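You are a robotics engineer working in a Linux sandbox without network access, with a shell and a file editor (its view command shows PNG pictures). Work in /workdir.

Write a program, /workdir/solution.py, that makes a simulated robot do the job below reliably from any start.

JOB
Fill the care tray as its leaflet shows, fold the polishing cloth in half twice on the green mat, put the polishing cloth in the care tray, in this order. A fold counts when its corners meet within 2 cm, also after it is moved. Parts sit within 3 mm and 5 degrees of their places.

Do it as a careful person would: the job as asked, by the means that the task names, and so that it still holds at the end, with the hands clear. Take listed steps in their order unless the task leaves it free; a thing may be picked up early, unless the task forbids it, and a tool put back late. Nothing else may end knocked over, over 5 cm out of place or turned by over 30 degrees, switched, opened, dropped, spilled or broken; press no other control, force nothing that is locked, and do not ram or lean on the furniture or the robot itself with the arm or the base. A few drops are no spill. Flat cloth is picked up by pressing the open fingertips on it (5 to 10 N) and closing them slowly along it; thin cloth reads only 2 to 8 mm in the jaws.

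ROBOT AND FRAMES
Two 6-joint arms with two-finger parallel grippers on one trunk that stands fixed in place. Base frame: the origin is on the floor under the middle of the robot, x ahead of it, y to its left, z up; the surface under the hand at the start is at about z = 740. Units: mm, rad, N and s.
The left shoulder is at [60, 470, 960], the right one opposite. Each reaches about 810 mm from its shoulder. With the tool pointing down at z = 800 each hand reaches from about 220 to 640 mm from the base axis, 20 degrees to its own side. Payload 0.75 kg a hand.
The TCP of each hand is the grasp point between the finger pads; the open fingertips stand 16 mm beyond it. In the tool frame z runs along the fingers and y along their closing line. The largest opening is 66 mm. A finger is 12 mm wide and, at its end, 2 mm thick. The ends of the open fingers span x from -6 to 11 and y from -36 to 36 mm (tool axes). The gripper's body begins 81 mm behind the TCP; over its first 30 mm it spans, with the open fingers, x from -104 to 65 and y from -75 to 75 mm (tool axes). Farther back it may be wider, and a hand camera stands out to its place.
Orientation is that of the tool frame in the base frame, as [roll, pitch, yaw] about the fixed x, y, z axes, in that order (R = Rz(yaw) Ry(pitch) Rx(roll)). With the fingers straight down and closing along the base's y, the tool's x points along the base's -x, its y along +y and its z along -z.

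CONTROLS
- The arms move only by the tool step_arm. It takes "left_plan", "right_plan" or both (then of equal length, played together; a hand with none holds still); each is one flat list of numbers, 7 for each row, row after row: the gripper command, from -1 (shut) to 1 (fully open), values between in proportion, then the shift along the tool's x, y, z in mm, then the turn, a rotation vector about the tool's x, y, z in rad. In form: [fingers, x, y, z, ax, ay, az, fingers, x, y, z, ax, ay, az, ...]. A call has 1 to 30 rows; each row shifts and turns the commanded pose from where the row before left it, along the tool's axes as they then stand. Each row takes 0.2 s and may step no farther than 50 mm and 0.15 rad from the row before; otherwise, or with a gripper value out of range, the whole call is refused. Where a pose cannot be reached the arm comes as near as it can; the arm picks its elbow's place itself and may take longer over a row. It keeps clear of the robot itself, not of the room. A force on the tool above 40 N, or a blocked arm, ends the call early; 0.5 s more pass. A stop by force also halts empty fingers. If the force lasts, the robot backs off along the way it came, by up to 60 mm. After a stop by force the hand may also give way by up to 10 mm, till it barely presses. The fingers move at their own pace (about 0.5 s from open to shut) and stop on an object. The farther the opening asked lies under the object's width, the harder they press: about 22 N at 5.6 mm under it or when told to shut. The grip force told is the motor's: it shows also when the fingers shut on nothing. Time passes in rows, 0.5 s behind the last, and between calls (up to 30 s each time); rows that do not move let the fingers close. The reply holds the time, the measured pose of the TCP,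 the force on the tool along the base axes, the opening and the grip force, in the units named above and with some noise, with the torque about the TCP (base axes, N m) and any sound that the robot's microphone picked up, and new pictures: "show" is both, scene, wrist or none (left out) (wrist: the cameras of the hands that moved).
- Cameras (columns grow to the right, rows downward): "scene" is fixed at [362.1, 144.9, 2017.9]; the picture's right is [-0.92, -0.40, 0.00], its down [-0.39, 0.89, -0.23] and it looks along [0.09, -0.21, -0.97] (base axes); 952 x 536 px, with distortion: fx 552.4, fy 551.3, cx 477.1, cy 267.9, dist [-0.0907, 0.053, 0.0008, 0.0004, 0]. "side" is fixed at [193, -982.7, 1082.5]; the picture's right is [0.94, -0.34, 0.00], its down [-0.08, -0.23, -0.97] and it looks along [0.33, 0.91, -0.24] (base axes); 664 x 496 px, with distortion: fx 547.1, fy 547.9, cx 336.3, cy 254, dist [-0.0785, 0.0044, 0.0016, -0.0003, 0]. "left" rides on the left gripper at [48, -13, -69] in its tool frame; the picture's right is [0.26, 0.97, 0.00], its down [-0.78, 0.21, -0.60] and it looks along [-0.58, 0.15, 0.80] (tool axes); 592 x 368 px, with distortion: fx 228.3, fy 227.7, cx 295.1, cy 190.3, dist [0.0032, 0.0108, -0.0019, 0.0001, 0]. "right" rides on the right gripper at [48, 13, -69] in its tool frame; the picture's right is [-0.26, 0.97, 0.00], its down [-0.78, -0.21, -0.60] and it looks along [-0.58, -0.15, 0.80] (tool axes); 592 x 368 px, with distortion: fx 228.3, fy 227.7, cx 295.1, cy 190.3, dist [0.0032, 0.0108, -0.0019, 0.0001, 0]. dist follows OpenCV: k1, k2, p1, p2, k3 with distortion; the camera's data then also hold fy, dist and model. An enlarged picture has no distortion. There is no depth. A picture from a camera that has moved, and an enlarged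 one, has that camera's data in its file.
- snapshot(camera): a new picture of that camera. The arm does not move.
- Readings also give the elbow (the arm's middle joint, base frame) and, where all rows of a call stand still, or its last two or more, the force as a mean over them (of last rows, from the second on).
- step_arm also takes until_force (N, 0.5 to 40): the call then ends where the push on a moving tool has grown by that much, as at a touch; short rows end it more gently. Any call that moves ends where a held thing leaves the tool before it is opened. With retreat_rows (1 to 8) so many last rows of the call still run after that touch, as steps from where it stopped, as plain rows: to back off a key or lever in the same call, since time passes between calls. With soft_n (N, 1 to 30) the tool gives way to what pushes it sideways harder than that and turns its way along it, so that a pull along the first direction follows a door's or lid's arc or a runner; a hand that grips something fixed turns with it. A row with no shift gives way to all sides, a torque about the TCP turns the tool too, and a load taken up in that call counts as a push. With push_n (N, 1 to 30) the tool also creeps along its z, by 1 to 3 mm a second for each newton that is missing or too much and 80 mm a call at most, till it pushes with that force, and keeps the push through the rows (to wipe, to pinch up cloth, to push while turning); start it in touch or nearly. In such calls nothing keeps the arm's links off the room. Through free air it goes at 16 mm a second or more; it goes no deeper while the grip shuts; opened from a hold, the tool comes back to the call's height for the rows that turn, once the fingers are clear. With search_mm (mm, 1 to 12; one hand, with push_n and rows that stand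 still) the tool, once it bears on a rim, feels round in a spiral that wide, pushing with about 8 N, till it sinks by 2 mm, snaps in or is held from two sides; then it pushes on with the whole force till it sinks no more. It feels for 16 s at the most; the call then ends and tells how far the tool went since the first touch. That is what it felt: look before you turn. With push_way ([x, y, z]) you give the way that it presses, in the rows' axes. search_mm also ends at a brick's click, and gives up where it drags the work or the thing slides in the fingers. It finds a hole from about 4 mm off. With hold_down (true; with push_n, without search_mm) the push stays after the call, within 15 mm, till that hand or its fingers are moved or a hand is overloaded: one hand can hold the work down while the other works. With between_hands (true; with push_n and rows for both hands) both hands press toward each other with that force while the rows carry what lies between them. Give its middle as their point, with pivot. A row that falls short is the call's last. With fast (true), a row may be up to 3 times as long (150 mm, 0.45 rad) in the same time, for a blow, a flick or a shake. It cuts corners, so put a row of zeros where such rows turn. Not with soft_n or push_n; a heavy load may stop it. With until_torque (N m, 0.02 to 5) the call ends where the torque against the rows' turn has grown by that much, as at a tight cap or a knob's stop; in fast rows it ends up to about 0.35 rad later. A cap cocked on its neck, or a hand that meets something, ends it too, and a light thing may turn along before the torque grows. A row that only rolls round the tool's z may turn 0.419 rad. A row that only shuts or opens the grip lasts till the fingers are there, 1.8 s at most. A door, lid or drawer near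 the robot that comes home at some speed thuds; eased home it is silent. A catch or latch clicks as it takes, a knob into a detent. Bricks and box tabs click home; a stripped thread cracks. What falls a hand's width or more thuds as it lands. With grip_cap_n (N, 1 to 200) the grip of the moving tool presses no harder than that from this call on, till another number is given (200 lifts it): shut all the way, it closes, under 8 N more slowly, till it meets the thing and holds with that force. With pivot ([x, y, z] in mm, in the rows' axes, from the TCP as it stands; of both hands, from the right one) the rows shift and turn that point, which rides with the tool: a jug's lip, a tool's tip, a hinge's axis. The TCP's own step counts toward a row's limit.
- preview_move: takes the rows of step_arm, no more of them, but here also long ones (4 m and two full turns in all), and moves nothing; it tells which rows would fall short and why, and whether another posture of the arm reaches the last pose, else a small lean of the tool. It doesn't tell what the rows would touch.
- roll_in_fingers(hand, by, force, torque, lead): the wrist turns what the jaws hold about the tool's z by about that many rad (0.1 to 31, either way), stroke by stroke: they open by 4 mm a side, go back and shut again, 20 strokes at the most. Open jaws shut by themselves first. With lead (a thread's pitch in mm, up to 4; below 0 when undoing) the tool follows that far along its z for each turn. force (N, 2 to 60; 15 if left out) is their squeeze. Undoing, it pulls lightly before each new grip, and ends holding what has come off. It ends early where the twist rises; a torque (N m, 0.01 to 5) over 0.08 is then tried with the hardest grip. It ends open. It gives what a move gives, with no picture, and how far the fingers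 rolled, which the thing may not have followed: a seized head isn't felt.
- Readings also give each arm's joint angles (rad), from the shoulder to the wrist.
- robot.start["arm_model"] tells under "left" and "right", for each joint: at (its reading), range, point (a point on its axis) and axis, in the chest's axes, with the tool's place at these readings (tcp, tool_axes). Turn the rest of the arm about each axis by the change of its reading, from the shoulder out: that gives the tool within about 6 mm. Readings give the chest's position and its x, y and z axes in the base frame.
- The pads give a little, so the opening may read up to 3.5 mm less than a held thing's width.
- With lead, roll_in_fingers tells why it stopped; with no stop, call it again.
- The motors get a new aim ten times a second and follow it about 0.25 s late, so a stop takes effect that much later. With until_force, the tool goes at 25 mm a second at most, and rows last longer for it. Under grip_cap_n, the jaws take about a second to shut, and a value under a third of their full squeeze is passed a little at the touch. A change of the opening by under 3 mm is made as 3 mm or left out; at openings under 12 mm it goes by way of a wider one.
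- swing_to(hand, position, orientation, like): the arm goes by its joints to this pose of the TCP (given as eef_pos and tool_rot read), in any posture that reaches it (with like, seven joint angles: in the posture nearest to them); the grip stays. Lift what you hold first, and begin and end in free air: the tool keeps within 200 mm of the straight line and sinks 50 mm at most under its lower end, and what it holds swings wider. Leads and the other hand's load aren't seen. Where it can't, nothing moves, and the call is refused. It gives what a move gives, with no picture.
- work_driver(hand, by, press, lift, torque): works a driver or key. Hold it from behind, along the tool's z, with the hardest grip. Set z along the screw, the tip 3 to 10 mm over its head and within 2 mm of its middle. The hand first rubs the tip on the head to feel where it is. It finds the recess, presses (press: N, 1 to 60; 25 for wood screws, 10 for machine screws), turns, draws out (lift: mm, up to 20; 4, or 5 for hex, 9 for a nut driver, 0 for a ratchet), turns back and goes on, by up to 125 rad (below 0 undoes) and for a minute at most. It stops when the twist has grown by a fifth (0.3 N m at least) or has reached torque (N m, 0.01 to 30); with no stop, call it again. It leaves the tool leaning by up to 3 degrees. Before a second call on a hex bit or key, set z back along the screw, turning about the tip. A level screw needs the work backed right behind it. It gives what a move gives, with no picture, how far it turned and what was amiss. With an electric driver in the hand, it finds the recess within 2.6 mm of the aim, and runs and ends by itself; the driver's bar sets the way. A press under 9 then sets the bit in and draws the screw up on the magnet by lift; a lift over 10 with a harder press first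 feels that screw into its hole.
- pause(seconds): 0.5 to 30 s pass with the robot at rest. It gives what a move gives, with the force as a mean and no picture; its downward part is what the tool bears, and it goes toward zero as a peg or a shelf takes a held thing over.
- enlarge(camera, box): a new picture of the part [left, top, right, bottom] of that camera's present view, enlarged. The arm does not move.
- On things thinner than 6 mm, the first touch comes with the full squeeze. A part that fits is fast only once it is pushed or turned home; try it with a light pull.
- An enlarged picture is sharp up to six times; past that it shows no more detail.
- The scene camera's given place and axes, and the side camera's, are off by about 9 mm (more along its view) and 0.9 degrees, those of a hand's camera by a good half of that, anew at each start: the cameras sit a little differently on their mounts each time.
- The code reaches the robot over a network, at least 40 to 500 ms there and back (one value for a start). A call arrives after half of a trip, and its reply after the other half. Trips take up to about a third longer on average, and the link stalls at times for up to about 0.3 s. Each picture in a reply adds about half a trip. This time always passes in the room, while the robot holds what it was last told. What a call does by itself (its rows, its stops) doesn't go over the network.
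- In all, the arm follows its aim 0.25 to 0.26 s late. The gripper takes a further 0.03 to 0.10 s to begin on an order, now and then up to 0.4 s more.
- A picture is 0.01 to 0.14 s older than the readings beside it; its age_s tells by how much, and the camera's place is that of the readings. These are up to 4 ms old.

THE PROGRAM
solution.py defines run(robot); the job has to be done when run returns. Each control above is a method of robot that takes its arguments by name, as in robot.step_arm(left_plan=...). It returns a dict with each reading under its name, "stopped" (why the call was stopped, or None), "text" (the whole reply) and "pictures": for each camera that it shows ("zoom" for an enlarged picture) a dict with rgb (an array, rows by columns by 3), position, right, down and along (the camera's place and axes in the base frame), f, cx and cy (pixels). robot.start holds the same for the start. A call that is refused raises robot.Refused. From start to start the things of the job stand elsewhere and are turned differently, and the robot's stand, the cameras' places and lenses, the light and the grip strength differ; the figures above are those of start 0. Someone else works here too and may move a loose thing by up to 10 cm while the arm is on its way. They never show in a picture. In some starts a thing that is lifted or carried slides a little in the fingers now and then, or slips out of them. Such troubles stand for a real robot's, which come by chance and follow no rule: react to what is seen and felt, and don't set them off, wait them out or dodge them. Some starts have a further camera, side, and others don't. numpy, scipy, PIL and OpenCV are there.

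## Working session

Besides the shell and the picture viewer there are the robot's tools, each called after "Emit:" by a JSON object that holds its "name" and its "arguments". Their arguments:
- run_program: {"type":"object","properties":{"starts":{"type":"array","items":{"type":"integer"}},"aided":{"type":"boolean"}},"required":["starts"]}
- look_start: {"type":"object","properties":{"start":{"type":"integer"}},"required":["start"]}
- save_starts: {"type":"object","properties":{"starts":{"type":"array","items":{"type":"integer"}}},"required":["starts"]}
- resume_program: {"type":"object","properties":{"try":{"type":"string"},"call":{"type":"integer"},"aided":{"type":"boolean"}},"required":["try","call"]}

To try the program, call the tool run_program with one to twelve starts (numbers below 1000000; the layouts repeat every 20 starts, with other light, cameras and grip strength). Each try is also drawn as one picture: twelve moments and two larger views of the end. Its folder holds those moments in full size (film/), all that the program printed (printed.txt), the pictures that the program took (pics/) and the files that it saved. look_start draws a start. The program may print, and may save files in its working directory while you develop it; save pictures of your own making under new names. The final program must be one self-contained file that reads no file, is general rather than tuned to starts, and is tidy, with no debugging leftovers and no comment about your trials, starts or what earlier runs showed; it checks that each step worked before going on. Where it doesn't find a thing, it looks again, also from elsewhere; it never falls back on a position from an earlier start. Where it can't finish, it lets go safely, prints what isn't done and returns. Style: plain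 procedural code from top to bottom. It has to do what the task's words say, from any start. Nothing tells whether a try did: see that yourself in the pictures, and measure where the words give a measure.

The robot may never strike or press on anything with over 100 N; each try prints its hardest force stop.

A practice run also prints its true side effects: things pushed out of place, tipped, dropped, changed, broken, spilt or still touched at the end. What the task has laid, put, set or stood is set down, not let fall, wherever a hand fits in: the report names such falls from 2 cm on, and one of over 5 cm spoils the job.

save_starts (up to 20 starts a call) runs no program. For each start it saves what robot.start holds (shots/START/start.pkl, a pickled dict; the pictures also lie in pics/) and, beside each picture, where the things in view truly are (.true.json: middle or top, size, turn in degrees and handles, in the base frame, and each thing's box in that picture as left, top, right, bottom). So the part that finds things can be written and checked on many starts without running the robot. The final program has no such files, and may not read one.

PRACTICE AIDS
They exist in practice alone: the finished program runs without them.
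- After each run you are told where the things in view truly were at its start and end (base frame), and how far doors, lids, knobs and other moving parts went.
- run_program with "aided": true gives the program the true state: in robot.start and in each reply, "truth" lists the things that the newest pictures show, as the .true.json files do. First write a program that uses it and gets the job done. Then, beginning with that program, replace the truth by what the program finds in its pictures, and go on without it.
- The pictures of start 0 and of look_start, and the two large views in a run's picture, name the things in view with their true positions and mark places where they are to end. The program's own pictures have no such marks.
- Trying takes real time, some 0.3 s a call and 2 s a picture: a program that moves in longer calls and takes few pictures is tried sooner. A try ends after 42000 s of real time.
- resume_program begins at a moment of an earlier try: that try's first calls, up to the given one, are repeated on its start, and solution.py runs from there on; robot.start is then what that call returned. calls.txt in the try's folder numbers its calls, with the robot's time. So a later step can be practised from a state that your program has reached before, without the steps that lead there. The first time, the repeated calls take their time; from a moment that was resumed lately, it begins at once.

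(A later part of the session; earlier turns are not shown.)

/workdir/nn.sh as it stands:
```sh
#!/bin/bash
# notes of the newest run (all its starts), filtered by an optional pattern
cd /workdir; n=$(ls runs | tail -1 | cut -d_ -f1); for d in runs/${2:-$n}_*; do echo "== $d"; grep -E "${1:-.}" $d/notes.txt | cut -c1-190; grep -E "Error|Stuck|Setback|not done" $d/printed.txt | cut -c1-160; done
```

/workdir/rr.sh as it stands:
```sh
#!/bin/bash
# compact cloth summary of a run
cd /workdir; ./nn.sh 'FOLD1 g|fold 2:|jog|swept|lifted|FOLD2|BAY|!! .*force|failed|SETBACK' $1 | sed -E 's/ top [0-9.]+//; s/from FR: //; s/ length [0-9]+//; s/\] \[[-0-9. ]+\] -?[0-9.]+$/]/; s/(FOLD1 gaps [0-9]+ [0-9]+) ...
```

```bash
cd /workdir && cat s5_parts.py
```

```text
# ---------------------------------------------------------------- keeping clear

def solid(corners, step):
    """Points that fill a block whose 8 corners are ordered as a 2 x 2 x 2 array."""
    corners = np.reshape(corners, (2, 2, 2, 3)).astype(float)
    shares = [np.linspace(0, 1, 2 + int(np.linalg.norm(np.diff(corners, axis=k), axis=-1).max() / step)) for k in range(3)]
    return np.einsum("ia,jb,kc,abcd->ijkd", *[np.c_[1 - share, share] for share in shares], corners, optimize=True).reshape(-1, 3)


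def hand_points(gap):
    body = [[(x, y, z) for x in xs for y in ys for z in zs] for xs, ys, zs in HAND_BODY]
    return np.vstack([solid(block, 7) for block in finger_blocks(gap)] + [solid(block, 12) for block in body])


def corners_of(name, pose):
    return carry(pose, np.vstack([corners for _, corners in pieces_of(name)]))


def moving_points(w, hand):
    """Points of the hand and of the part that it holds, in the tip frame."""
    arm, points = w.arms[hand], hand_points(max(w.arms[hand].gap, w.reading[hand + "_finger_gap"]))
    return np.vstack([points, corners_of(arm.holds, arm.held)]) if arm.holds else points


def room_around(w, points, apart_from=None):
    """How near these points come to the bench, the tray or a known thing. Room below counts fourfold."""
    local = carry(np.linalg.inv(tray_pose(w)), points)
    beyond, height = (np.abs(local[:, :2]) - TRAY_HALF).max(1), local[:, 2]
    rim = np.maximum(np.abs(beyond + TRAY_WALL / 2) - TRAY_WALL / 2, height - TRAY_TOP)
    insert = np.maximum(np.maximum(beyond, local[:, 0] - INSERT_END), 4 * (height - INSERT_TOP))
    return min([rim.min(), insert.min(), 4 * height.min()] +
               [distance_to(name, pose, points).min() for name, pose in w.parts.items() if name != apart_from])


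def roll_of(w, hand, pose):
    """How far the wrist is turned away from straight ahead."""
    return wrap(bearing(pose[:3, 1]) - np.pi / 2 - bearing(pose[:3, 3] - w.arms[hand].shoulder))


def way_between(w, hand, start, end):
    """Poses from start to end, with the wrist turning the way that its range allows."""
    yaws = [bearing(pose[:3, 3] - w.arms[hand].shoulder) + roll_of(w, hand, pose) for pose in (start, end)]
    first, last = (turn(-UP * yaw) @ pose[:3, :3] for yaw, pose in zip(yaws, (start, end)))
    return [frame(start[:3, 3] + share * (end[:3, 3] - start[:3, 3]),
                  turn(UP * np.interp(share, (0, 1), yaws)) @ turn(share * turn_of(last @ first.T)) @ first)
            for share in np.linspace(0, 1, 25)]


def travel(w, hand, goal, stride=30.0):
    """Come down on a pose, by a way just high enough that the hand and its load pass over everything."""
    points, way = moving_points(w, hand), way_between(w, hand, true_pose(w, hand), shifted(goal, UP * 20))
    lows = [carry(pose, points)[:, 2].min() - bench_z(w) for pose in way]
    for level in range(22, 220, 10):
        lifted = [shifted(pose, UP * max(0, level - low)) for pose, low in zip(way, lows)]
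        if all(room_around(w, carry(pose, points)) > 16 for pose in lifted):
            break
    glide(w, {hand: lifted + [goal]}, stride)


def park(w, hand):
    if np.linalg.norm(difference(park_pose(w, hand), true_pose(w, hand))[:3]) > 60:
        travel(w, hand, park_pose(w, hand), 45)


def rise(w, hand, height):
    """Go straight up till the tip is that far above the bench."""
    pose = true_pose(w, hand)
    if pose[2, 3] < bench_z(w) + height - 5:
        glide(w, {hand: [shifted(pose, UP * (bench_z(w) + height - pose[2, 3]))]}, 18)


# ---------------------------------------------------------------- choosing how to hold a part
# A hold is the part's pose in the tip frame.

def like_places(name, pose, price=0.0):
    """This pose with the part turned about its height in every way that leaves it as it was."""
    return [(price, pose @ frame(0, turn(UP * angle))) for angle in ANY_TURN[::12 if "box" in PARTS[name] else 1]]


def standing_places(name, spot):
    """Ways to stand a part on this spot. A stick is best turned so that it faces both arms."""
    return [(8 * ("box" in PARTS[name]) * abs(wrap(yaw - np.pi / 4, np.pi / 2)), frame(spot, turn(UP * yaw))) for yaw in ANY_TURN]


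def lying_places(w, hand, name, spot):
    """Ways to lay a part on this spot with its top toward that arm, which can then stand it up."""
    toward = bearing(w.arms[hand].shoulder - spot)
    return [(4 * abs(wrap(bearing(pose[:3, 2]) - toward)), pose @ frame(0, turn(UP * roll)))
            for pose in lying(name, spot) for roll in (0, np.pi) if abs(wrap(bearing(pose[:3, 2]) - toward)) < 0.7]


def width_in(name, held):
    shape = PARTS[name]
    if "box" in shape:
        return 2 * np.abs(held[1, :2]) @ shape["box"]
    return shape["width"]


def gripped(name, held):
    """The hold once the jaws have centred the part and set it square between them."""
    angle = bearing(held[1, :2])
    angle -= wrap(angle, np.pi / 2) if "box" in PARTS[name] else 0
    pivot = carry(held, UP * -(held[:3, 3] @ held[:3, 2]))
    squaring = turn(np.cross(held[:3, :3] @ heading(angle), [0, 1, 0]))
    return frame(pivot * [1, 0, 1], squaring) @ frame(-pivot) @ held


def ways_to_hold(name, upright):
    """Holds with their prices. A lying part is held aslant, so that the hand can stand it up."""
    shape = PARTS[name]
    sides = [(side + off, 25 * abs(off)) for side in (0, np.pi / 2) for off in (0, -0.3, 0.3)] if "box" in shape else [(0, 0)]
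    leans = (12, 0, 20, 28, 36, 44, -12, -24) if upright else (56, 48, 64, 76, 90, 104, 120, 132, -48, -56, -70, -90, -110, -130)
    for side, price in sides:
        for rank, height in enumerate(shape["grips"]):
            for lean in leans:
                axes = hand_axes(side, np.radians(lean))
                grip = frame(UP * height + (6 if upright else 2.5) * axes[:, 2], axes)
                yield price + 2 * rank + abs(abs(lean) - leans[0]) / 8 + 2 * (lean < 0), np.linalg.inv(grip)


def best_place(w, hand, name, held, places, opening):
    """Of these priced poses of a held part, the one that suits the hand best, and its whole price."""
    options, best, points = [], (np.inf, None), hand_points(min(OPEN, width_in(name, held) + opening))
    for price, place in places:
        pose = place @ np.linalg.inv(held)
        if abs(pose[2, 1]) < 0.15 and pose[2, 2] < -0.2:
            spare = min(reach_to_spare(w, hand, near) for near in (pose, shifted(pose, UP * 90), outlook_for(name, place, pose)))
            if spare > 8:
                options.append((price + roll_of(w, hand, pose) ** 2 + max(0, 45 - spare) ** 2 / 200, place, pose))
    for price, place, pose in sorted(options, key=lambda option: option[0]):
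        room = room_around(w, carry(pose, points), name) if price < best[0] else 0
        if room > 1.5:
            best = min(best, (price + max(0, 10 - room) ** 2 / 4, place), key=lambda pair: pair[0])
    return best


def choose_hold(w, hand, name, goals):
    """The price of bringing a part to one of these poses, the best hold, and the part's pose as turned for it."""
    best = (np.inf, None, None)
    for price, held in sorted(ways_to_hold(name, w.parts[name][2, 2] > 0.9), key=lambda way: way[0]):
        if price < best[0]:
            taking, place = best_place(w, hand, name, held, like_places(name, w.parts[name]), 16)
            if price + taking < best[0]:
                putting = best_place(w, hand, name, gripped(name, held), goals, 9)[0]
                best = min(best, (price + taking + putting, held, place), key=lambda plan: plan[0])
    return best


# ---------------------------------------------------------------- finding the parts

def spots_around(w, middle, half, step):
    return [ground_under(w, point) for point in ground_grid(middle, half, step, 0).reshape(-1, 3)]


def look_at_spots(w, camera, spots, margin):
    return look(w, camera, np.vstack([np.add(spots, (x, y, z)) for x in (-margin, margin) for y in (-margin, margin) for z in (0, 90)]))


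def guesses_at(w, name, spots, stances):
    in_stand = [w.parts["stand"] @ frame((0, y, 4)) for y in (-40, 40)] if "pen" in name and "stand" in w.parts else []
    in_hole = [hole_pose(w, name)] if name in PARTS and name in w.parts else []
    return in_stand + in_hole + [pose for spot in spots for stance in stances for pose in stance(name, spot)]


def hunt(w, name):
    """Look for a thing all over the bench, standing or fallen: from above, then through the hands' cameras."""
    stances, best = (standing,) if name == "stand" else (standing, lying), (0.0, None)
    last = w.parts[name][:3, 3] if name in w.parts else carry(mat_pose(w), (0, 300, 0))
    areas = [last] + sorted((carry(mat_pose(w), (x, y, 0)) for x in (-90, 190) for y in (-420, -140, 140, 420)),
                            key=lambda area: np.linalg.norm(area - last))
    for area in areas:
        spots = spots_around(w, area, (100, 100), 100)
        found = search(w, look_at_spots(w, "scene", spots, 70), name, guesses_at(w, name, spots, stances), 60)
        best = max(best, found, key=lambda found: found[0])
        note('   hunt', name, area, round(found[0], 2), None if found[1] is None else found[1][:3, 2:].T.ravel())
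        if best[0] > 0.62:
            return best[1]
    for area in areas[:5] if best[1] is None else [best[1][:3, 3]] + areas[:4]:
        hand = "left" if area[1] > 0 else "right"
        way = (area - w.arms[hand].shoulder) * [1, 1, 0]
        outlook = w.arms[hand].shoulder + unit(way) * np.clip(np.linalg.norm(way) - 90, 260, 530)
        travel(w, hand, frame([*outlook[:2], bench_z(w) + 190], hand_axes(bearing(way))), 45)
        view = look(w, hand)
        score, pose = search(w, view, name, guesses_at(w, name, spots_around(w, area, (120, 120), 60), stances), 35)
        note('   hunt', hand, name, area, round(score, 2), None if pose is None else pose[:3, 2:].T.ravel())
        park(w, hand)
        if score > 0.62:
            return pose
    if best[0] < 0.45:
        raise Stuck(f"the {name} was not found")
    return best[1]


def find_parts(w):
    """Make sure of every part that is not in the tray or in a hand, where it was or else anew."""
    zone = spots_around(w, carry(mat_pose(w), (40, 330, 0)), (220, 165), 110)
    names = [name for name in PARTS if name not in w.seated and name not in [arm.holds for arm in w.arms.values()]]
    if "stand" not in w.parts:
        view, names = look_at_spots(w, "scene", zone, 50), ["stand"] + names
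    elif names:
        view = look_at_spots(w, "scene", [w.parts[name][:3, 3] for name in names], 60)
    lost = []
    for name in names:
        if name in w.parts:
            score, pose = search(w, view, name, [w.parts[name]], 5)
        else:
            score, pose = search(w, view, name, guesses_at(w, name, [] if "pen" in name else zone, (standing,)), 10 if "pen" in name else 70)
        note('   seen', name, round(score, 2), '' if name not in w.parts or pose is None else (pose - w.parts[name])[:3, 3])
        if score > (0.36 if name in w.parts else 0.5):
            w.parts[name] = pose
        else:
            lost.append(name)
    for name in lost:
        w.parts[name] = hunt(w, name)


def relay_spot(w, name):
    """A free, even place that both hands reach well. A pen may topple on the cloth, so it needs the bare mat."""
    grid, radius = carry(mat_pose(w), ground_grid((0, 0), MAT_HALF, 2, MAT_TOP)), PARTS[name]["width"] / 2
    cloth = is_yellow(colours_at(look(w, "scene", grid[::20, ::20].reshape(-1, 3)), grid))
    cloth = ndimage.binary_fill_holes(ndimage.binary_opening(cloth, iterations=2))
    bare, covered = (2 * ndimage.distance_transform_edt(np.pad(mask, 1))[1:-1, 1:-1] for mask in (~cloth, cloth))
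    prices = np.max([np.linalg.norm(grid - arm.shoulder, axis=2) for arm in w.arms.values()], axis=0) + np.abs(grid[..., 1]) / 4
    prices += 1.2 * np.maximum(0, w.state[0] - MAT_HALF[0] + 70 - grid[..., 0])
    prices += np.where(cloth, 250 * ("pen" in name) + 8 * np.maximum(0, radius + 18 - covered), 12 * np.maximum(0, radius + 12 - bare))
    best = (np.inf, None)
    for index in np.argsort(prices, axis=None):
        index = np.unravel_index(index, prices.shape)
        if prices[index] > best[0]:
            break
        price = prices[index] + 3 * max(0, 70 - room_around(w, grid[index][None] + UP * 30, name))
        best = min(best, (price, grid[index] + UP * (CLOTH_TOP - MAT_TOP) * cloth[index]), key=lambda pair: pair[0])
    return best[1]


def see_tray(w):
    """See where the tray is now, with both hands out of the way."""
    for hand in HANDS:
        park(w, hand)
    before = tray_pose(w)
    if not track_tray(w) and not track_tray(w):
        raise Stuck("the care tray was not found")
    note('   tray', difference(tray_pose(w), before)[[0, 1, 5]] * [1, 1, 57])


# ---------------------------------------------------------------- taking and setting down

def look_at_part(w, hand, name, pose, margin=14.0):
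    return look(w, hand, np.vstack([corners_of(name, pose) + margin * heading(k * np.pi / 2) for k in range(4)]))


def best_fit(w, view, name, guesses, spread, reach):
    """Fit from one guess after the other, till a fit is good."""
    best = (guesses[0], 0.0)
    for guess in guesses:
        best = max(best, fit_part(w, view, name, guess, spread, reach), key=lambda fit: fit[1])
        if best[1] > 0.72:
            break
    return best


def outlook_for(name, pose, grip):
    """The pose above a grip from which the hand's camera has the part in view."""
    return shifted(grip, (corners_of(name, pose)[:, 2].max() + 18 - grip[2, 3]) * (UP - grip[:3, 2] * [1, 1, 0]))


def take(w, hand, name, held):
    """Look at a part from close by, come down on it and grip it."""
    arm, pose = w.arms[hand], w.parts[name]
    grip = pose @ np.linalg.inv(held)
    arm.gap = min(OPEN, width_in(name, held) + 16)
    outlook = outlook_for(name, pose, grip)
    while room_around(w, carry(outlook, moving_points(w, hand))) < 10:
        outlook = shifted(outlook, UP * 10)
    travel(w, hand, outlook, 40)
    view, guesses = look_at_part(w, hand, name, pose), [pose] + [shifted(pose, 7 * heading(angle)) for angle in ANY_TURN[::4]]
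    pose, edges = best_fit(w, view, name, guesses, np.diag([4, 4, 1.2, 0.02, 0.02, 0.3]), 6)
    if edges < 0.55:
        pose, edges = best_fit(w, view, name, [shifted(guesses[0], UP * 3)] + guesses, np.diag([4, 4, 2.2, 0.04, 0.04, 0.3]), 6)
    note(name, hand, 'moved', difference(pose, w.parts[name])[:3], round(edges, 2), 'lean', np.degrees(np.arccos(-grip[2, 2])).round(), 'yaw', np.degrees(bearing(grip[:3, 1]) - np.pi / 2).round(), 'spare', round(reach_to_spare(w, hand, grip)), 'room', round(room_around(w, carry(grip, moving_points(w, hand)), name), 1))
    if edges < (0.35 if any(missed == name for missed, _ in w.misses) else 0.5):
        w.misses.append((name, middle_of(name, w.parts[name])))
        raise Setback(f"the {name} is not where it was")
    w.parts[name], grip = pose, pose @ np.linalg.inv(held)
    travel(w, hand, shifted(grip, UP * 14), 20)
    for attempt in range(3):
        glide(w, {hand: [grip]}, 6)
        miss = carry(np.linalg.inv(grip), true_pose(w, hand)[:3, 3])
        note('   miss', miss)
        if np.abs(miss).max() < 3.5 or attempt == 2:
            break
        glide(w, {hand: [shifted(grip, UP * 30), shifted(grip, UP * 14)]}, 8)
    opening, width = arm.gap, width_in(name, gripped(name, held))
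    set_gap(w, {hand: np.r_[np.linspace(opening, width - 2, 5), 0, 0]})
    gap = w.reading[hand + "_finger_gap"]
    note('   shut', _state(w, [hand]))
    if not width - 5 < gap < width + 3:
        set_gap(w, {hand: [opening] * 2})
        raise Setback(f"the {hand} hand did not get the {name}")
    arm.holds, arm.load, arm.held = name, gap, gripped(name, np.linalg.inv(true_pose(w, hand)) @ w.parts.pop(name))


def check_hold(w, hand, view=None):
    """See how the part sits in the fingers: it may have slid down or swung about the pads."""
    arm = w.arms[hand]
    view = view or look_at_part(w, hand, arm.holds, true_pose(w, hand) @ arm.held, 20)
    check_grip(w, hand)
    tip = view.pose @ np.linalg.inv(arm.lens)
    pads, guess = carry(tip, (0, 0, -8)), tip @ arm.held
    spread = np.c_[np.kron(np.eye(2), tip[:3, :3]) * [0.5, 0.5, 0.5, 0.015, 0.06, 0.02], np.r_[3 * UP, 0, 0, 0]]
    spread[:3] += np.cross(spread[3:].T, guess[:3, 3] - pads).T
    guesses = [frame(pads - UP * slide, turn(tip[:3, 1] * swing)) @ frame(-pads) @ guess
               for swing in (0, 0.13, -0.13, 0.26, -0.26) for slide in (0, 7, 14)]
    pose, edges = best_fit(w, view, arm.holds, guesses, spread, 4)
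    note('   hold', (np.linalg.inv(tip) @ pose - arm.held)[:3, 3], 'tilt', np.degrees(np.cross(guess[:3, 2], pose[:3, 2]) @ tip[:3, :3]), round(edges, 2))
    if edges > 0.4:
        arm.held = np.linalg.inv(tip) @ pose


def let_go(w, hand, opening):
    arm, gap = w.arms[hand], w.reading[hand + "_finger_gap"]
    w.parts[arm.holds], arm.holds = true_pose(w, hand) @ arm.held, None
    set_gap(w, {hand: np.minimum(OPEN, gap + np.array([-3, 0, 3, opening, opening]))})


def foot_of(w, hand):
    return true_pose(w, hand) @ w.arms[hand].held


def set_down(w, hand, places):
    """Set the held part down in one of these poses, a little firmly, so that it is not let fall."""
    arm, name = w.arms[hand], w.arms[hand].holds
    place = best_place(w, hand, name, arm.held, places, 9)[1]
    if place is None:
        place = foot_of(w, hand)
        place = shifted(place, places[0][1][:3, 3] - place[:3, 3] + UP * (place[2, 3] - corners_of(name, place)[:, 2].min()))

    def over(height):
        return shifted(place, UP * height) @ np.linalg.inv(arm.held)

    travel(w, hand, over(18))
    check_hold(w, hand)
    glide(w, {hand: [over(18), over(8)]}, 6)
    for depth in (2.5, 4, 6):
        touched = glide(w, {hand: [over(-depth)]}, 2.5, until_force=6)
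        note('   down', touched, (foot_of(w, hand) - place)[:3, 3], np.degrees(np.cross(place[:3, 2], foot_of(w, hand)[:3, 2])), _state(w, [hand]))
        if foot_of(w, hand)[2, 3] < place[2, 3] + depth - 2:
            break
    let_go(w, hand, min(26, 9 + room_around(w, carry(true_pose(w, hand), moving_points(w, hand)))))
    w.parts[name] = shifted(place, (w.parts[name] - place)[:3, 3] * [1, 1, 0])
    rise(w, hand, PARTS[name]["height"] + 25)


def look_at_hole(w, name):
    """From one picture, see how the part sits in the right hand and where exactly its hole is."""
    mouth = carry(hole_pose(w, name), UP * HOLE_DEPTH)
    view = look(w, "right", np.vstack([ring(mouth, 50, 8)[:, 0], true_pose(w, "right")[:3, 3]]))
    check_hold(w, "right", view)
    for other, place in [*w.parts.items(), (name, foot_of(w, "right"))]:
        for _, corners in pieces_of(other):
            hide(view, carry(place, corners), 3)
    w.spread[TRAY, TRAY] += np.diag([2.0, 2.0, 0.008]) ** 2
    before = hole_pose(w, name)[:3, 3] - true_pose(w, 'right')[:3, 3]
    found = calibrate(w, view, ["holes"], 7 * pixels_per_mm(view, mouth))
    note('   holes', found, hole_pose(w, name)[:3, 3] - true_pose(w, 'right')[:3, 3] - before)
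    return found


def is_seated(w, name):
    """Look whether the part under the right hand sits down in its hole, and note where it is."""
    place = hole_pose(w, name)
    guesses = [shifted(place, UP * height) for height in (0, 8, HOLE_DEPTH)]
    view = look_at_part(w, "right", name, place)
    pose, edges = best_fit(w, view, name, guesses, np.diag([1.0, 1.0, 3.0, 0.03, 0.03, 0.05]), 4)
    note('   SEAT', name, difference(pose, place)[:3], np.degrees(np.arccos(pose[2, 2])).round(1), round(edges, 2))
    if edges < 0.45 or pose[2, 3] > place[2, 3] + HOLE_DEPTH / 2:
        w.parts[name] = pose if edges > 0.45 else w.parts[name]
        return False
    w.seated.append(name)
    w.parts[name] = place
    return True


def seat(w, name):
    """Put the part in the right hand into its hole. Returns whether it went in.

    The hand tilts a little on its way down, so that all joints keep running and none sticks."""
    hand, arm = "right", w.arms["right"]
    place = best_place(w, hand, name, arm.held, like_places(name, hole_pose(w, name)), 9)[1]
    if place is None:
        return False
    spin, errors, allowance = np.linalg.inv(hole_pose(w, name)) @ place, [], np.zeros(3)
    tilts = [0.003 * heading(bearing(place[:3, 3] - arm.shoulder) + angle) for angle in ANY_TURN[3::6]]

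    def over(height, tilt=np.zeros(3)):
        twist = np.r_[allowance + UP * (HOLE_DEPTH + height), tilt * max(height, -5)]
        return nudged(hole_pose(w, name) @ spin, twist) @ np.linalg.inv(arm.held)

    def miss():
        return (foot_of(w, hand) - hole_pose(w, name))[:3, 3]

    for attempt in range(8):
        camera_side = over(0)[:3, 0]
        for height in (22, 45):
            travel(w, hand, shifted(over(height), -(22 + (33 + height) * camera_side[2]) * camera_side * [1, 1, 0]))
            if look_at_hole(w, name):
                break
        else:
            raise Setback(f"the hole for the {name} is not where it was")
        joints = joints_for(w, hand, over(0), read_joints(w, hand))
        tilt = max(tilts, key=lambda tilt: np.abs(joints_for(w, hand, over(15, tilt), joints) - joints)[:5].min())
        glide(w, {hand: [over(max(30, height), tilt), over(12, tilt)]}, 8)
        glide(w, {hand: [over(level, tilt) for level in (0, -5, -HOLE_DEPTH - 4)]}, 3, until_force=3.5)
        note('   went', miss(), w.reading['right_force'])
        if 3 < miss()[2] < HOLE_DEPTH - 3 or miss()[2] > HOLE_DEPTH + 3:
            glide(w, {hand: [shifted(true_pose(w, hand), -UP * (miss()[2] + 4))]}, 3, until_force=5)
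            note('   more', miss(), w.reading['right_force'])
        if miss()[2] < 4:
            check_hold(w, hand)
        if miss()[2] < 4:
            let_go(w, hand, 9)
            rise(w, hand, PARTS[name]["height"] + 25)
            if not is_seated(w, name):
                raise Setback(f"the {name} does not sit in its hole")
            return True
        errors.append((miss() - allowance) * [1, 1, 0])
        allowance = 0.25 * attempt * heading(2.4 * attempt) - np.sum(errors, axis=0) / (len(errors) + 1.5)
        glide(w, {hand: [shifted(true_pose(w, hand), UP * (HOLE_DEPTH + 22 - miss()[2]))]}, 7)
    return False


def stand_for_right(w, name, spot):
    """Stand a part on the spot. A fallen one may first have to be laid there the other way round."""
    for laying in (False, True):
        goals = {hand: lying_places(w, hand, name, spot) if laying else standing_places(name, spot) for hand in HANDS}
        plans = {hand: choose_hold(w, hand, name, goals[hand]) for hand in HANDS}
        hand = min(HANDS, key=lambda hand: plans[hand][0])
        if plans[hand][1] is not None:
            _, held, w.parts[name] = plans[hand]
            take(w, hand, name, held)
            set_down(w, hand, goals[hand])
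            if laying:
                raise Setback(f"the {name} had to be turned round")
            return
    raise Stuck(f"the {name} is out of reach")


def bring_to_tray(w, name):
    """Take a part with the right hand and seat it. One out of its reach is first stood on the mat for it."""
    see_tray(w)
    find_parts(w)
    spot, goals = relay_spot(w, name), like_places(name, hole_pose(w, name))
    if name in w.parts and w.parts[name][2, 2] > 0.9 and np.linalg.norm((w.parts[name] - hole_pose(w, name))[:2, 3]) < 16:
        above = carry(hole_pose(w, name), UP * (PARTS[name]["height"] + 35))
        travel(w, "right", frame(above, hand_axes(bearing(above - w.arms["right"].shoulder), 0.2)))
        if is_seated(w, name):
            return
    if w.arms["left"].holds:
        set_down(w, "left", standing_places(name, spot))
    elif not w.arms["right"].holds and (w.parts[name][2, 2] < 0.9 or choose_hold(w, "right", name, goals)[0] > 5):
        stand_for_right(w, name, spot)
    park(w, "left")
    if not w.arms["right"].holds:
        _, held, place = choose_hold(w, "right", name, goals)
        if held is None:
            raise Setback(f"the right hand has no hold on the {name}")
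        w.parts[name] = place
        take(w, "right", name, held)
    if not seat(w, name):
        set_down(w, "right", standing_places(name, spot))
        raise Setback(f"the {name} did not go into its hole")
```

```bash
cd /workdir && cat q16.py; ./rr.sh 082; cat ff.py montage.py; df -h . | tail -1; nproc
```

```text
VARIANTS = {
 0: ([(26, 76, 20), (-12, 50, 22), (-42, 32, 22), (-40, 11, 22)], 32),
 1: ([(26, 80, 20), (-12, 56, 22), (-46, 38, 22)], 32),
 2: ([(26, 80, 20), (-12, 58, 22), (-48, 44, 8), (-44, 18, -14)], 32),
 3: ([(26, 80, 20), (-12, 58, 15), (-48, 36, -5)], 32),
}
def run(robot):
    n = _start_no(); v = int(dict(x.split(':') for x in open('/workdir/variant.txt').read().split())[str(n)])
    w = _load(robot, f'082_start{n}', 'at'); hand = 'right'; steps, opening = VARIANTS[v]; note('variant', v)
    w.sidepic = call(w, 'snapshot', camera='side')['pictures']['side']
    here = np.linalg.inv(tray_pose(w)) @ true_pose(w, hand); lean = np.radians(6 * round(np.degrees(np.arcsin(here[0, 2])) / 6))
    poses = [tray_pose(w) @ frame((here[0, 3], y, TRAY_FLOOR + z), hand_axes(0, lean, np.radians(tilt))) for y, z, tilt in steps]
    glide(w, {hand: poses}, 10); _shot(w, hand); _judge(w, '  held', True)
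    set_gap(w, {hand: np.linspace(opening / 2.7, opening, 4)}); _shot(w, hand)
    glide(w, {hand: [true_pose(w, hand) @ frame(UP * -60)]}, 12); _shot(w, hand)
    see_cloth(w); _judge(w, 'BAY')

082_start160 SETBACK the polish tin is not where it was 54 SETBACK the polish tin is not where it was 61 SETBACK the polish tin is not where it was 93
082_start161 SETBACK the white stick did not go into its hole 309 FOLD1 gaps 2 3 fold 2: left lean 0 tilt 18 pull 90  jog 1.6 [ 0.1 38.4]  !! 405 stopped in row 16 (left hand): the force on the tool passed its limit at 40 N (the readings are from after the  swept [23.2 36.3]  lifted 9.1 20 FOLD1 gaps 4 4
      FOLD2 worst 161 NR [-2,-2,-1] NL [28,156,-2] FL [-9,8,5]  jog 2.5 [ 3.5 41. ]  swept [22.4 33.7]  lifted 3.4 21
      BAY worst 182 NR [-3,14,-1] NL [43,175,25] FL [-2,7,6]
082_start163 FOLD1 gaps 3 4 fold 2: left lean 0 tilt 0 pull 60  jog 1.0 [ 3. 41.4]  swept [23.3 36.2]  lifted 3.4 8 FOLD1 gaps 9 6
      FOLD2 worst 20 NR [0,-6,-2] NL [-13,8,3] FL [-3,-7,3]  jog 2.5 [ 2.1 40.1]  swept [24.8 37.3]  lifted 3.8 30
      BAY worst 13 NR [1,-3,-2] NL [4,1,7] FL [5,-10,0]
082_start164 SETBACK the beech pen is not where it was 155 SETBACK a pose was out of reach 164 SETBACK a pose was out of reach 173 SETBACK a pose was out of reach 182 SETBACK a pose was out of reach 191 SETBACK a pose was out of reach 200 SETBACK a pose was out of reach 209 SETBACK a pose was out of reach 218
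082_start167 FOLD1 gaps 3 2 fold 2: left lean 0 tilt 6 pull 30  jog 1.0 [ 0.1 37.5]  swept [23.7 37.1]  lifted 3.4 33 FOLD1 gaps 3 4
      FOLD2 worst 25 NR [0,-3,-2] NL [-20,3,12] FL [-19,-9,5]  jog 3.2 [ 3.7 41.1]  swept [22.1 33.9]  lifted 3.7 33
      BAY worst 16 NR [-3,-2,-1] NL [-9,-4,7] FL [-13,-9,3]
082_start168 SETBACK the beech pen is not where it was 155 SETBACK the beech pen had to be turned round 177 SETBACK the white pen is not where it was 226 SETBACK the white pen had to be turned round 248 FOLD1 gaps 3 2 fold 2: left lean 0 tilt 0 pull 30  jog 2.1 [ 2.4 40.1]  swept [22.1 34.5]  lifted 4.2 33 FOLD1 gaps 11 11
      FOLD2 worst 17 NR [-6,-9,-1] NL [-6,1,8] FL [-8,-14,6]  jog 2.6 [-3.5 33.8]  swept [23.7 36.2]  lifted 3.9 21
      BAY worst 17 NR [-11,-2,-2] NL [3,-6,5] FL [0,-14,2]
082_start170 FOLD1 gaps 2 2 fold 2: left lean 0 tilt 0 pull 60  jog 1.4 [-9. 31.]  swept [25.9 39.1]  lifted 3.4 21 FOLD1 gaps 10 5
      FOLD2 worst 24 NR [0,-5,-2] NL [-17,7,9] FL [-9,-7,8]  jog 2.9 [ 2.1 40.2]  swept [26.8 40. ]  lifted 3.9 21
      BAY worst 30 NR [-6,20,1] NL [-7,16,25] FL [-1,1,21]
082_start171 SETBACK the polish tin slipped out of the left hand 60 FOLD1 gaps 8 24 fold 2: left lean 0 tilt 6 pull 90  jog 1.4 [ 0. 38.2]  swept [24.1 38. ]  lifted 3.3 26 FOLD1 gaps 13 27
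      FOLD2 worst 27 NR [-24,-13,1] NL [-14,4,13] FL [-6,-19,8]  jog 2.7 [-2.3 36.3]  swept [20.4 35.4]  lifted 3.6 33
      BAY worst 28 NR [-27,-1,0] NL [-4,-1,7] FL [-6,-19,5]
082_start172 SETBACK the polish tin slipped out of the right hand 75 SETBACK the polish tin is not where it was 82 SETBACK the polish tin is not where it was 89 SETBACK the polish tin is not where it was 97 SETBACK the polish tin is not where it was 104
082_start173 FOLD1 gaps 2 3 fold 2: left lean 0 tilt 18 pull 90  jog 1.6 [ 0.1 38. ]  swept [19.8 32.9]  lifted 3.1 32 FOLD1 gaps 11 6
      FOLD2 worst 20 NR [0,-5,-2] NL [-15,0,10] FL [-2,-12,7]  jog 2.8 [-0.7 38. ]  swept [22.3 35. ]  lifted 3.7 22
      BAY worst 13 NR [-5,-2,0] NL [-4,-7,10] FL [1,-12,4]
082_start175 FOLD1 gaps 2 2 fold 2: left lean 0 tilt 6 pull 90  jog 1.4 [ 1.1 39.5]  swept [25.4 38.7]  lifted 4.9 27 FOLD1 gaps 2 2
      FOLD2 worst 13 NR [-1,-2,-2] NL [-6,2,9] FL [-5,-4,4]  jog 2.7 [-0.9 37.6]  swept [24.2 36.5]  lifted 3.6 27
      BAY worst 13 NR [-3,10,-1] NL [7,6,4] FL [6,1,3]
082_start179 FOLD1 gaps 6 3 fold 2: left lean 0 tilt 6 pull 90  jog 1.6 [-3.1 35.6]  swept [24.6 37.8]  lifted 3.8 33 FOLD1 gaps 5 4
      FOLD2 worst 19 NR [-1,-4,-2] NL [-8,6,12] FL [-4,-10,5]  jog 2.9 [ 1.5 40. ]  swept [22.4 35.3]  lifted 3.6 33
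      BAY worst 36 NR [-6,18,0] NL [-1,-8,5] FL [2,-17,1] 
import sys,pickle,cv2,glob
from montage import montage
# ff.py run starts(comma) cam idx(comma, counted from the end) cols height
run,starts,cam,idx=sys.argv[1],sys.argv[2].split(','),sys.argv[3],[int(k) for k in sys.argv[4].split(',')]; H=int(sys.argv[6]); ims=[]
for s in starts:
    L=pickle.load(open(f'runs/{run}_start{s}/log.pkl','rb'))
    Z=[r for n,kw,r in L if n=='enlarge' and kw['camera'] in cam.split(',')]
    for k in idx:
        im=cv2.imdecode(list(Z[k]['pictures'].values())[0]['png'],1); im=cv2.resize(im,None,fx=H/im.shape[0],fy=H/im.shape[0],interpolation=cv2.INTER_AREA)
        W=int(H*float(sys.argv[7]) if len(sys.argv)>7 else H*1.3); im=im[:,max(0,(im.shape[1]-W)//2):][:,:W].copy(); cv2.putText(im,'s'+s,(30,16),0,.55,(255,255,255),2); ims.append(im)
montage(ims,int(sys.argv[5]),'v/a.png')
import cv2, numpy as np, sys
def montage(files, cols, out, scale=1.0, labels=None):
    ims=[cv2.imread(f) if isinstance(f,str) else f for f in files]
    ims=[cv2.resize(i,None,fx=scale,fy=scale,interpolation=cv2.INTER_AREA if scale<1 else cv2.INTER_CUBIC) for i in ims]
    h=max(i.shape[0] for i in ims); w=max(i.shape[1] for i in ims)
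    rows=(len(ims)+cols-1)//cols
    M=np.zeros((rows*h,cols*w,3),np.uint8)
    for k,i in enumerate(ims):
        r,c=divmod(k,cols); M[r*h:r*h+i.shape[0],c*w:c*w+i.shape[1]]=i
        lab=labels[k] if labels else (files[k].split('/')[-1] if isinstance(files[k],str) else str(k))
        cv2.putText(M,str(lab),(c*w+4,r*h+16),0,0.5,(0,0,255),1)
    cv2.imwrite(out,M)
if __name__=='__main__':
    montage(sys.argv[4:],int(sys.argv[2]),sys.argv[1],float(sys.argv[3]))
/dev/vda        252G   16G   66G  20% /
2
```

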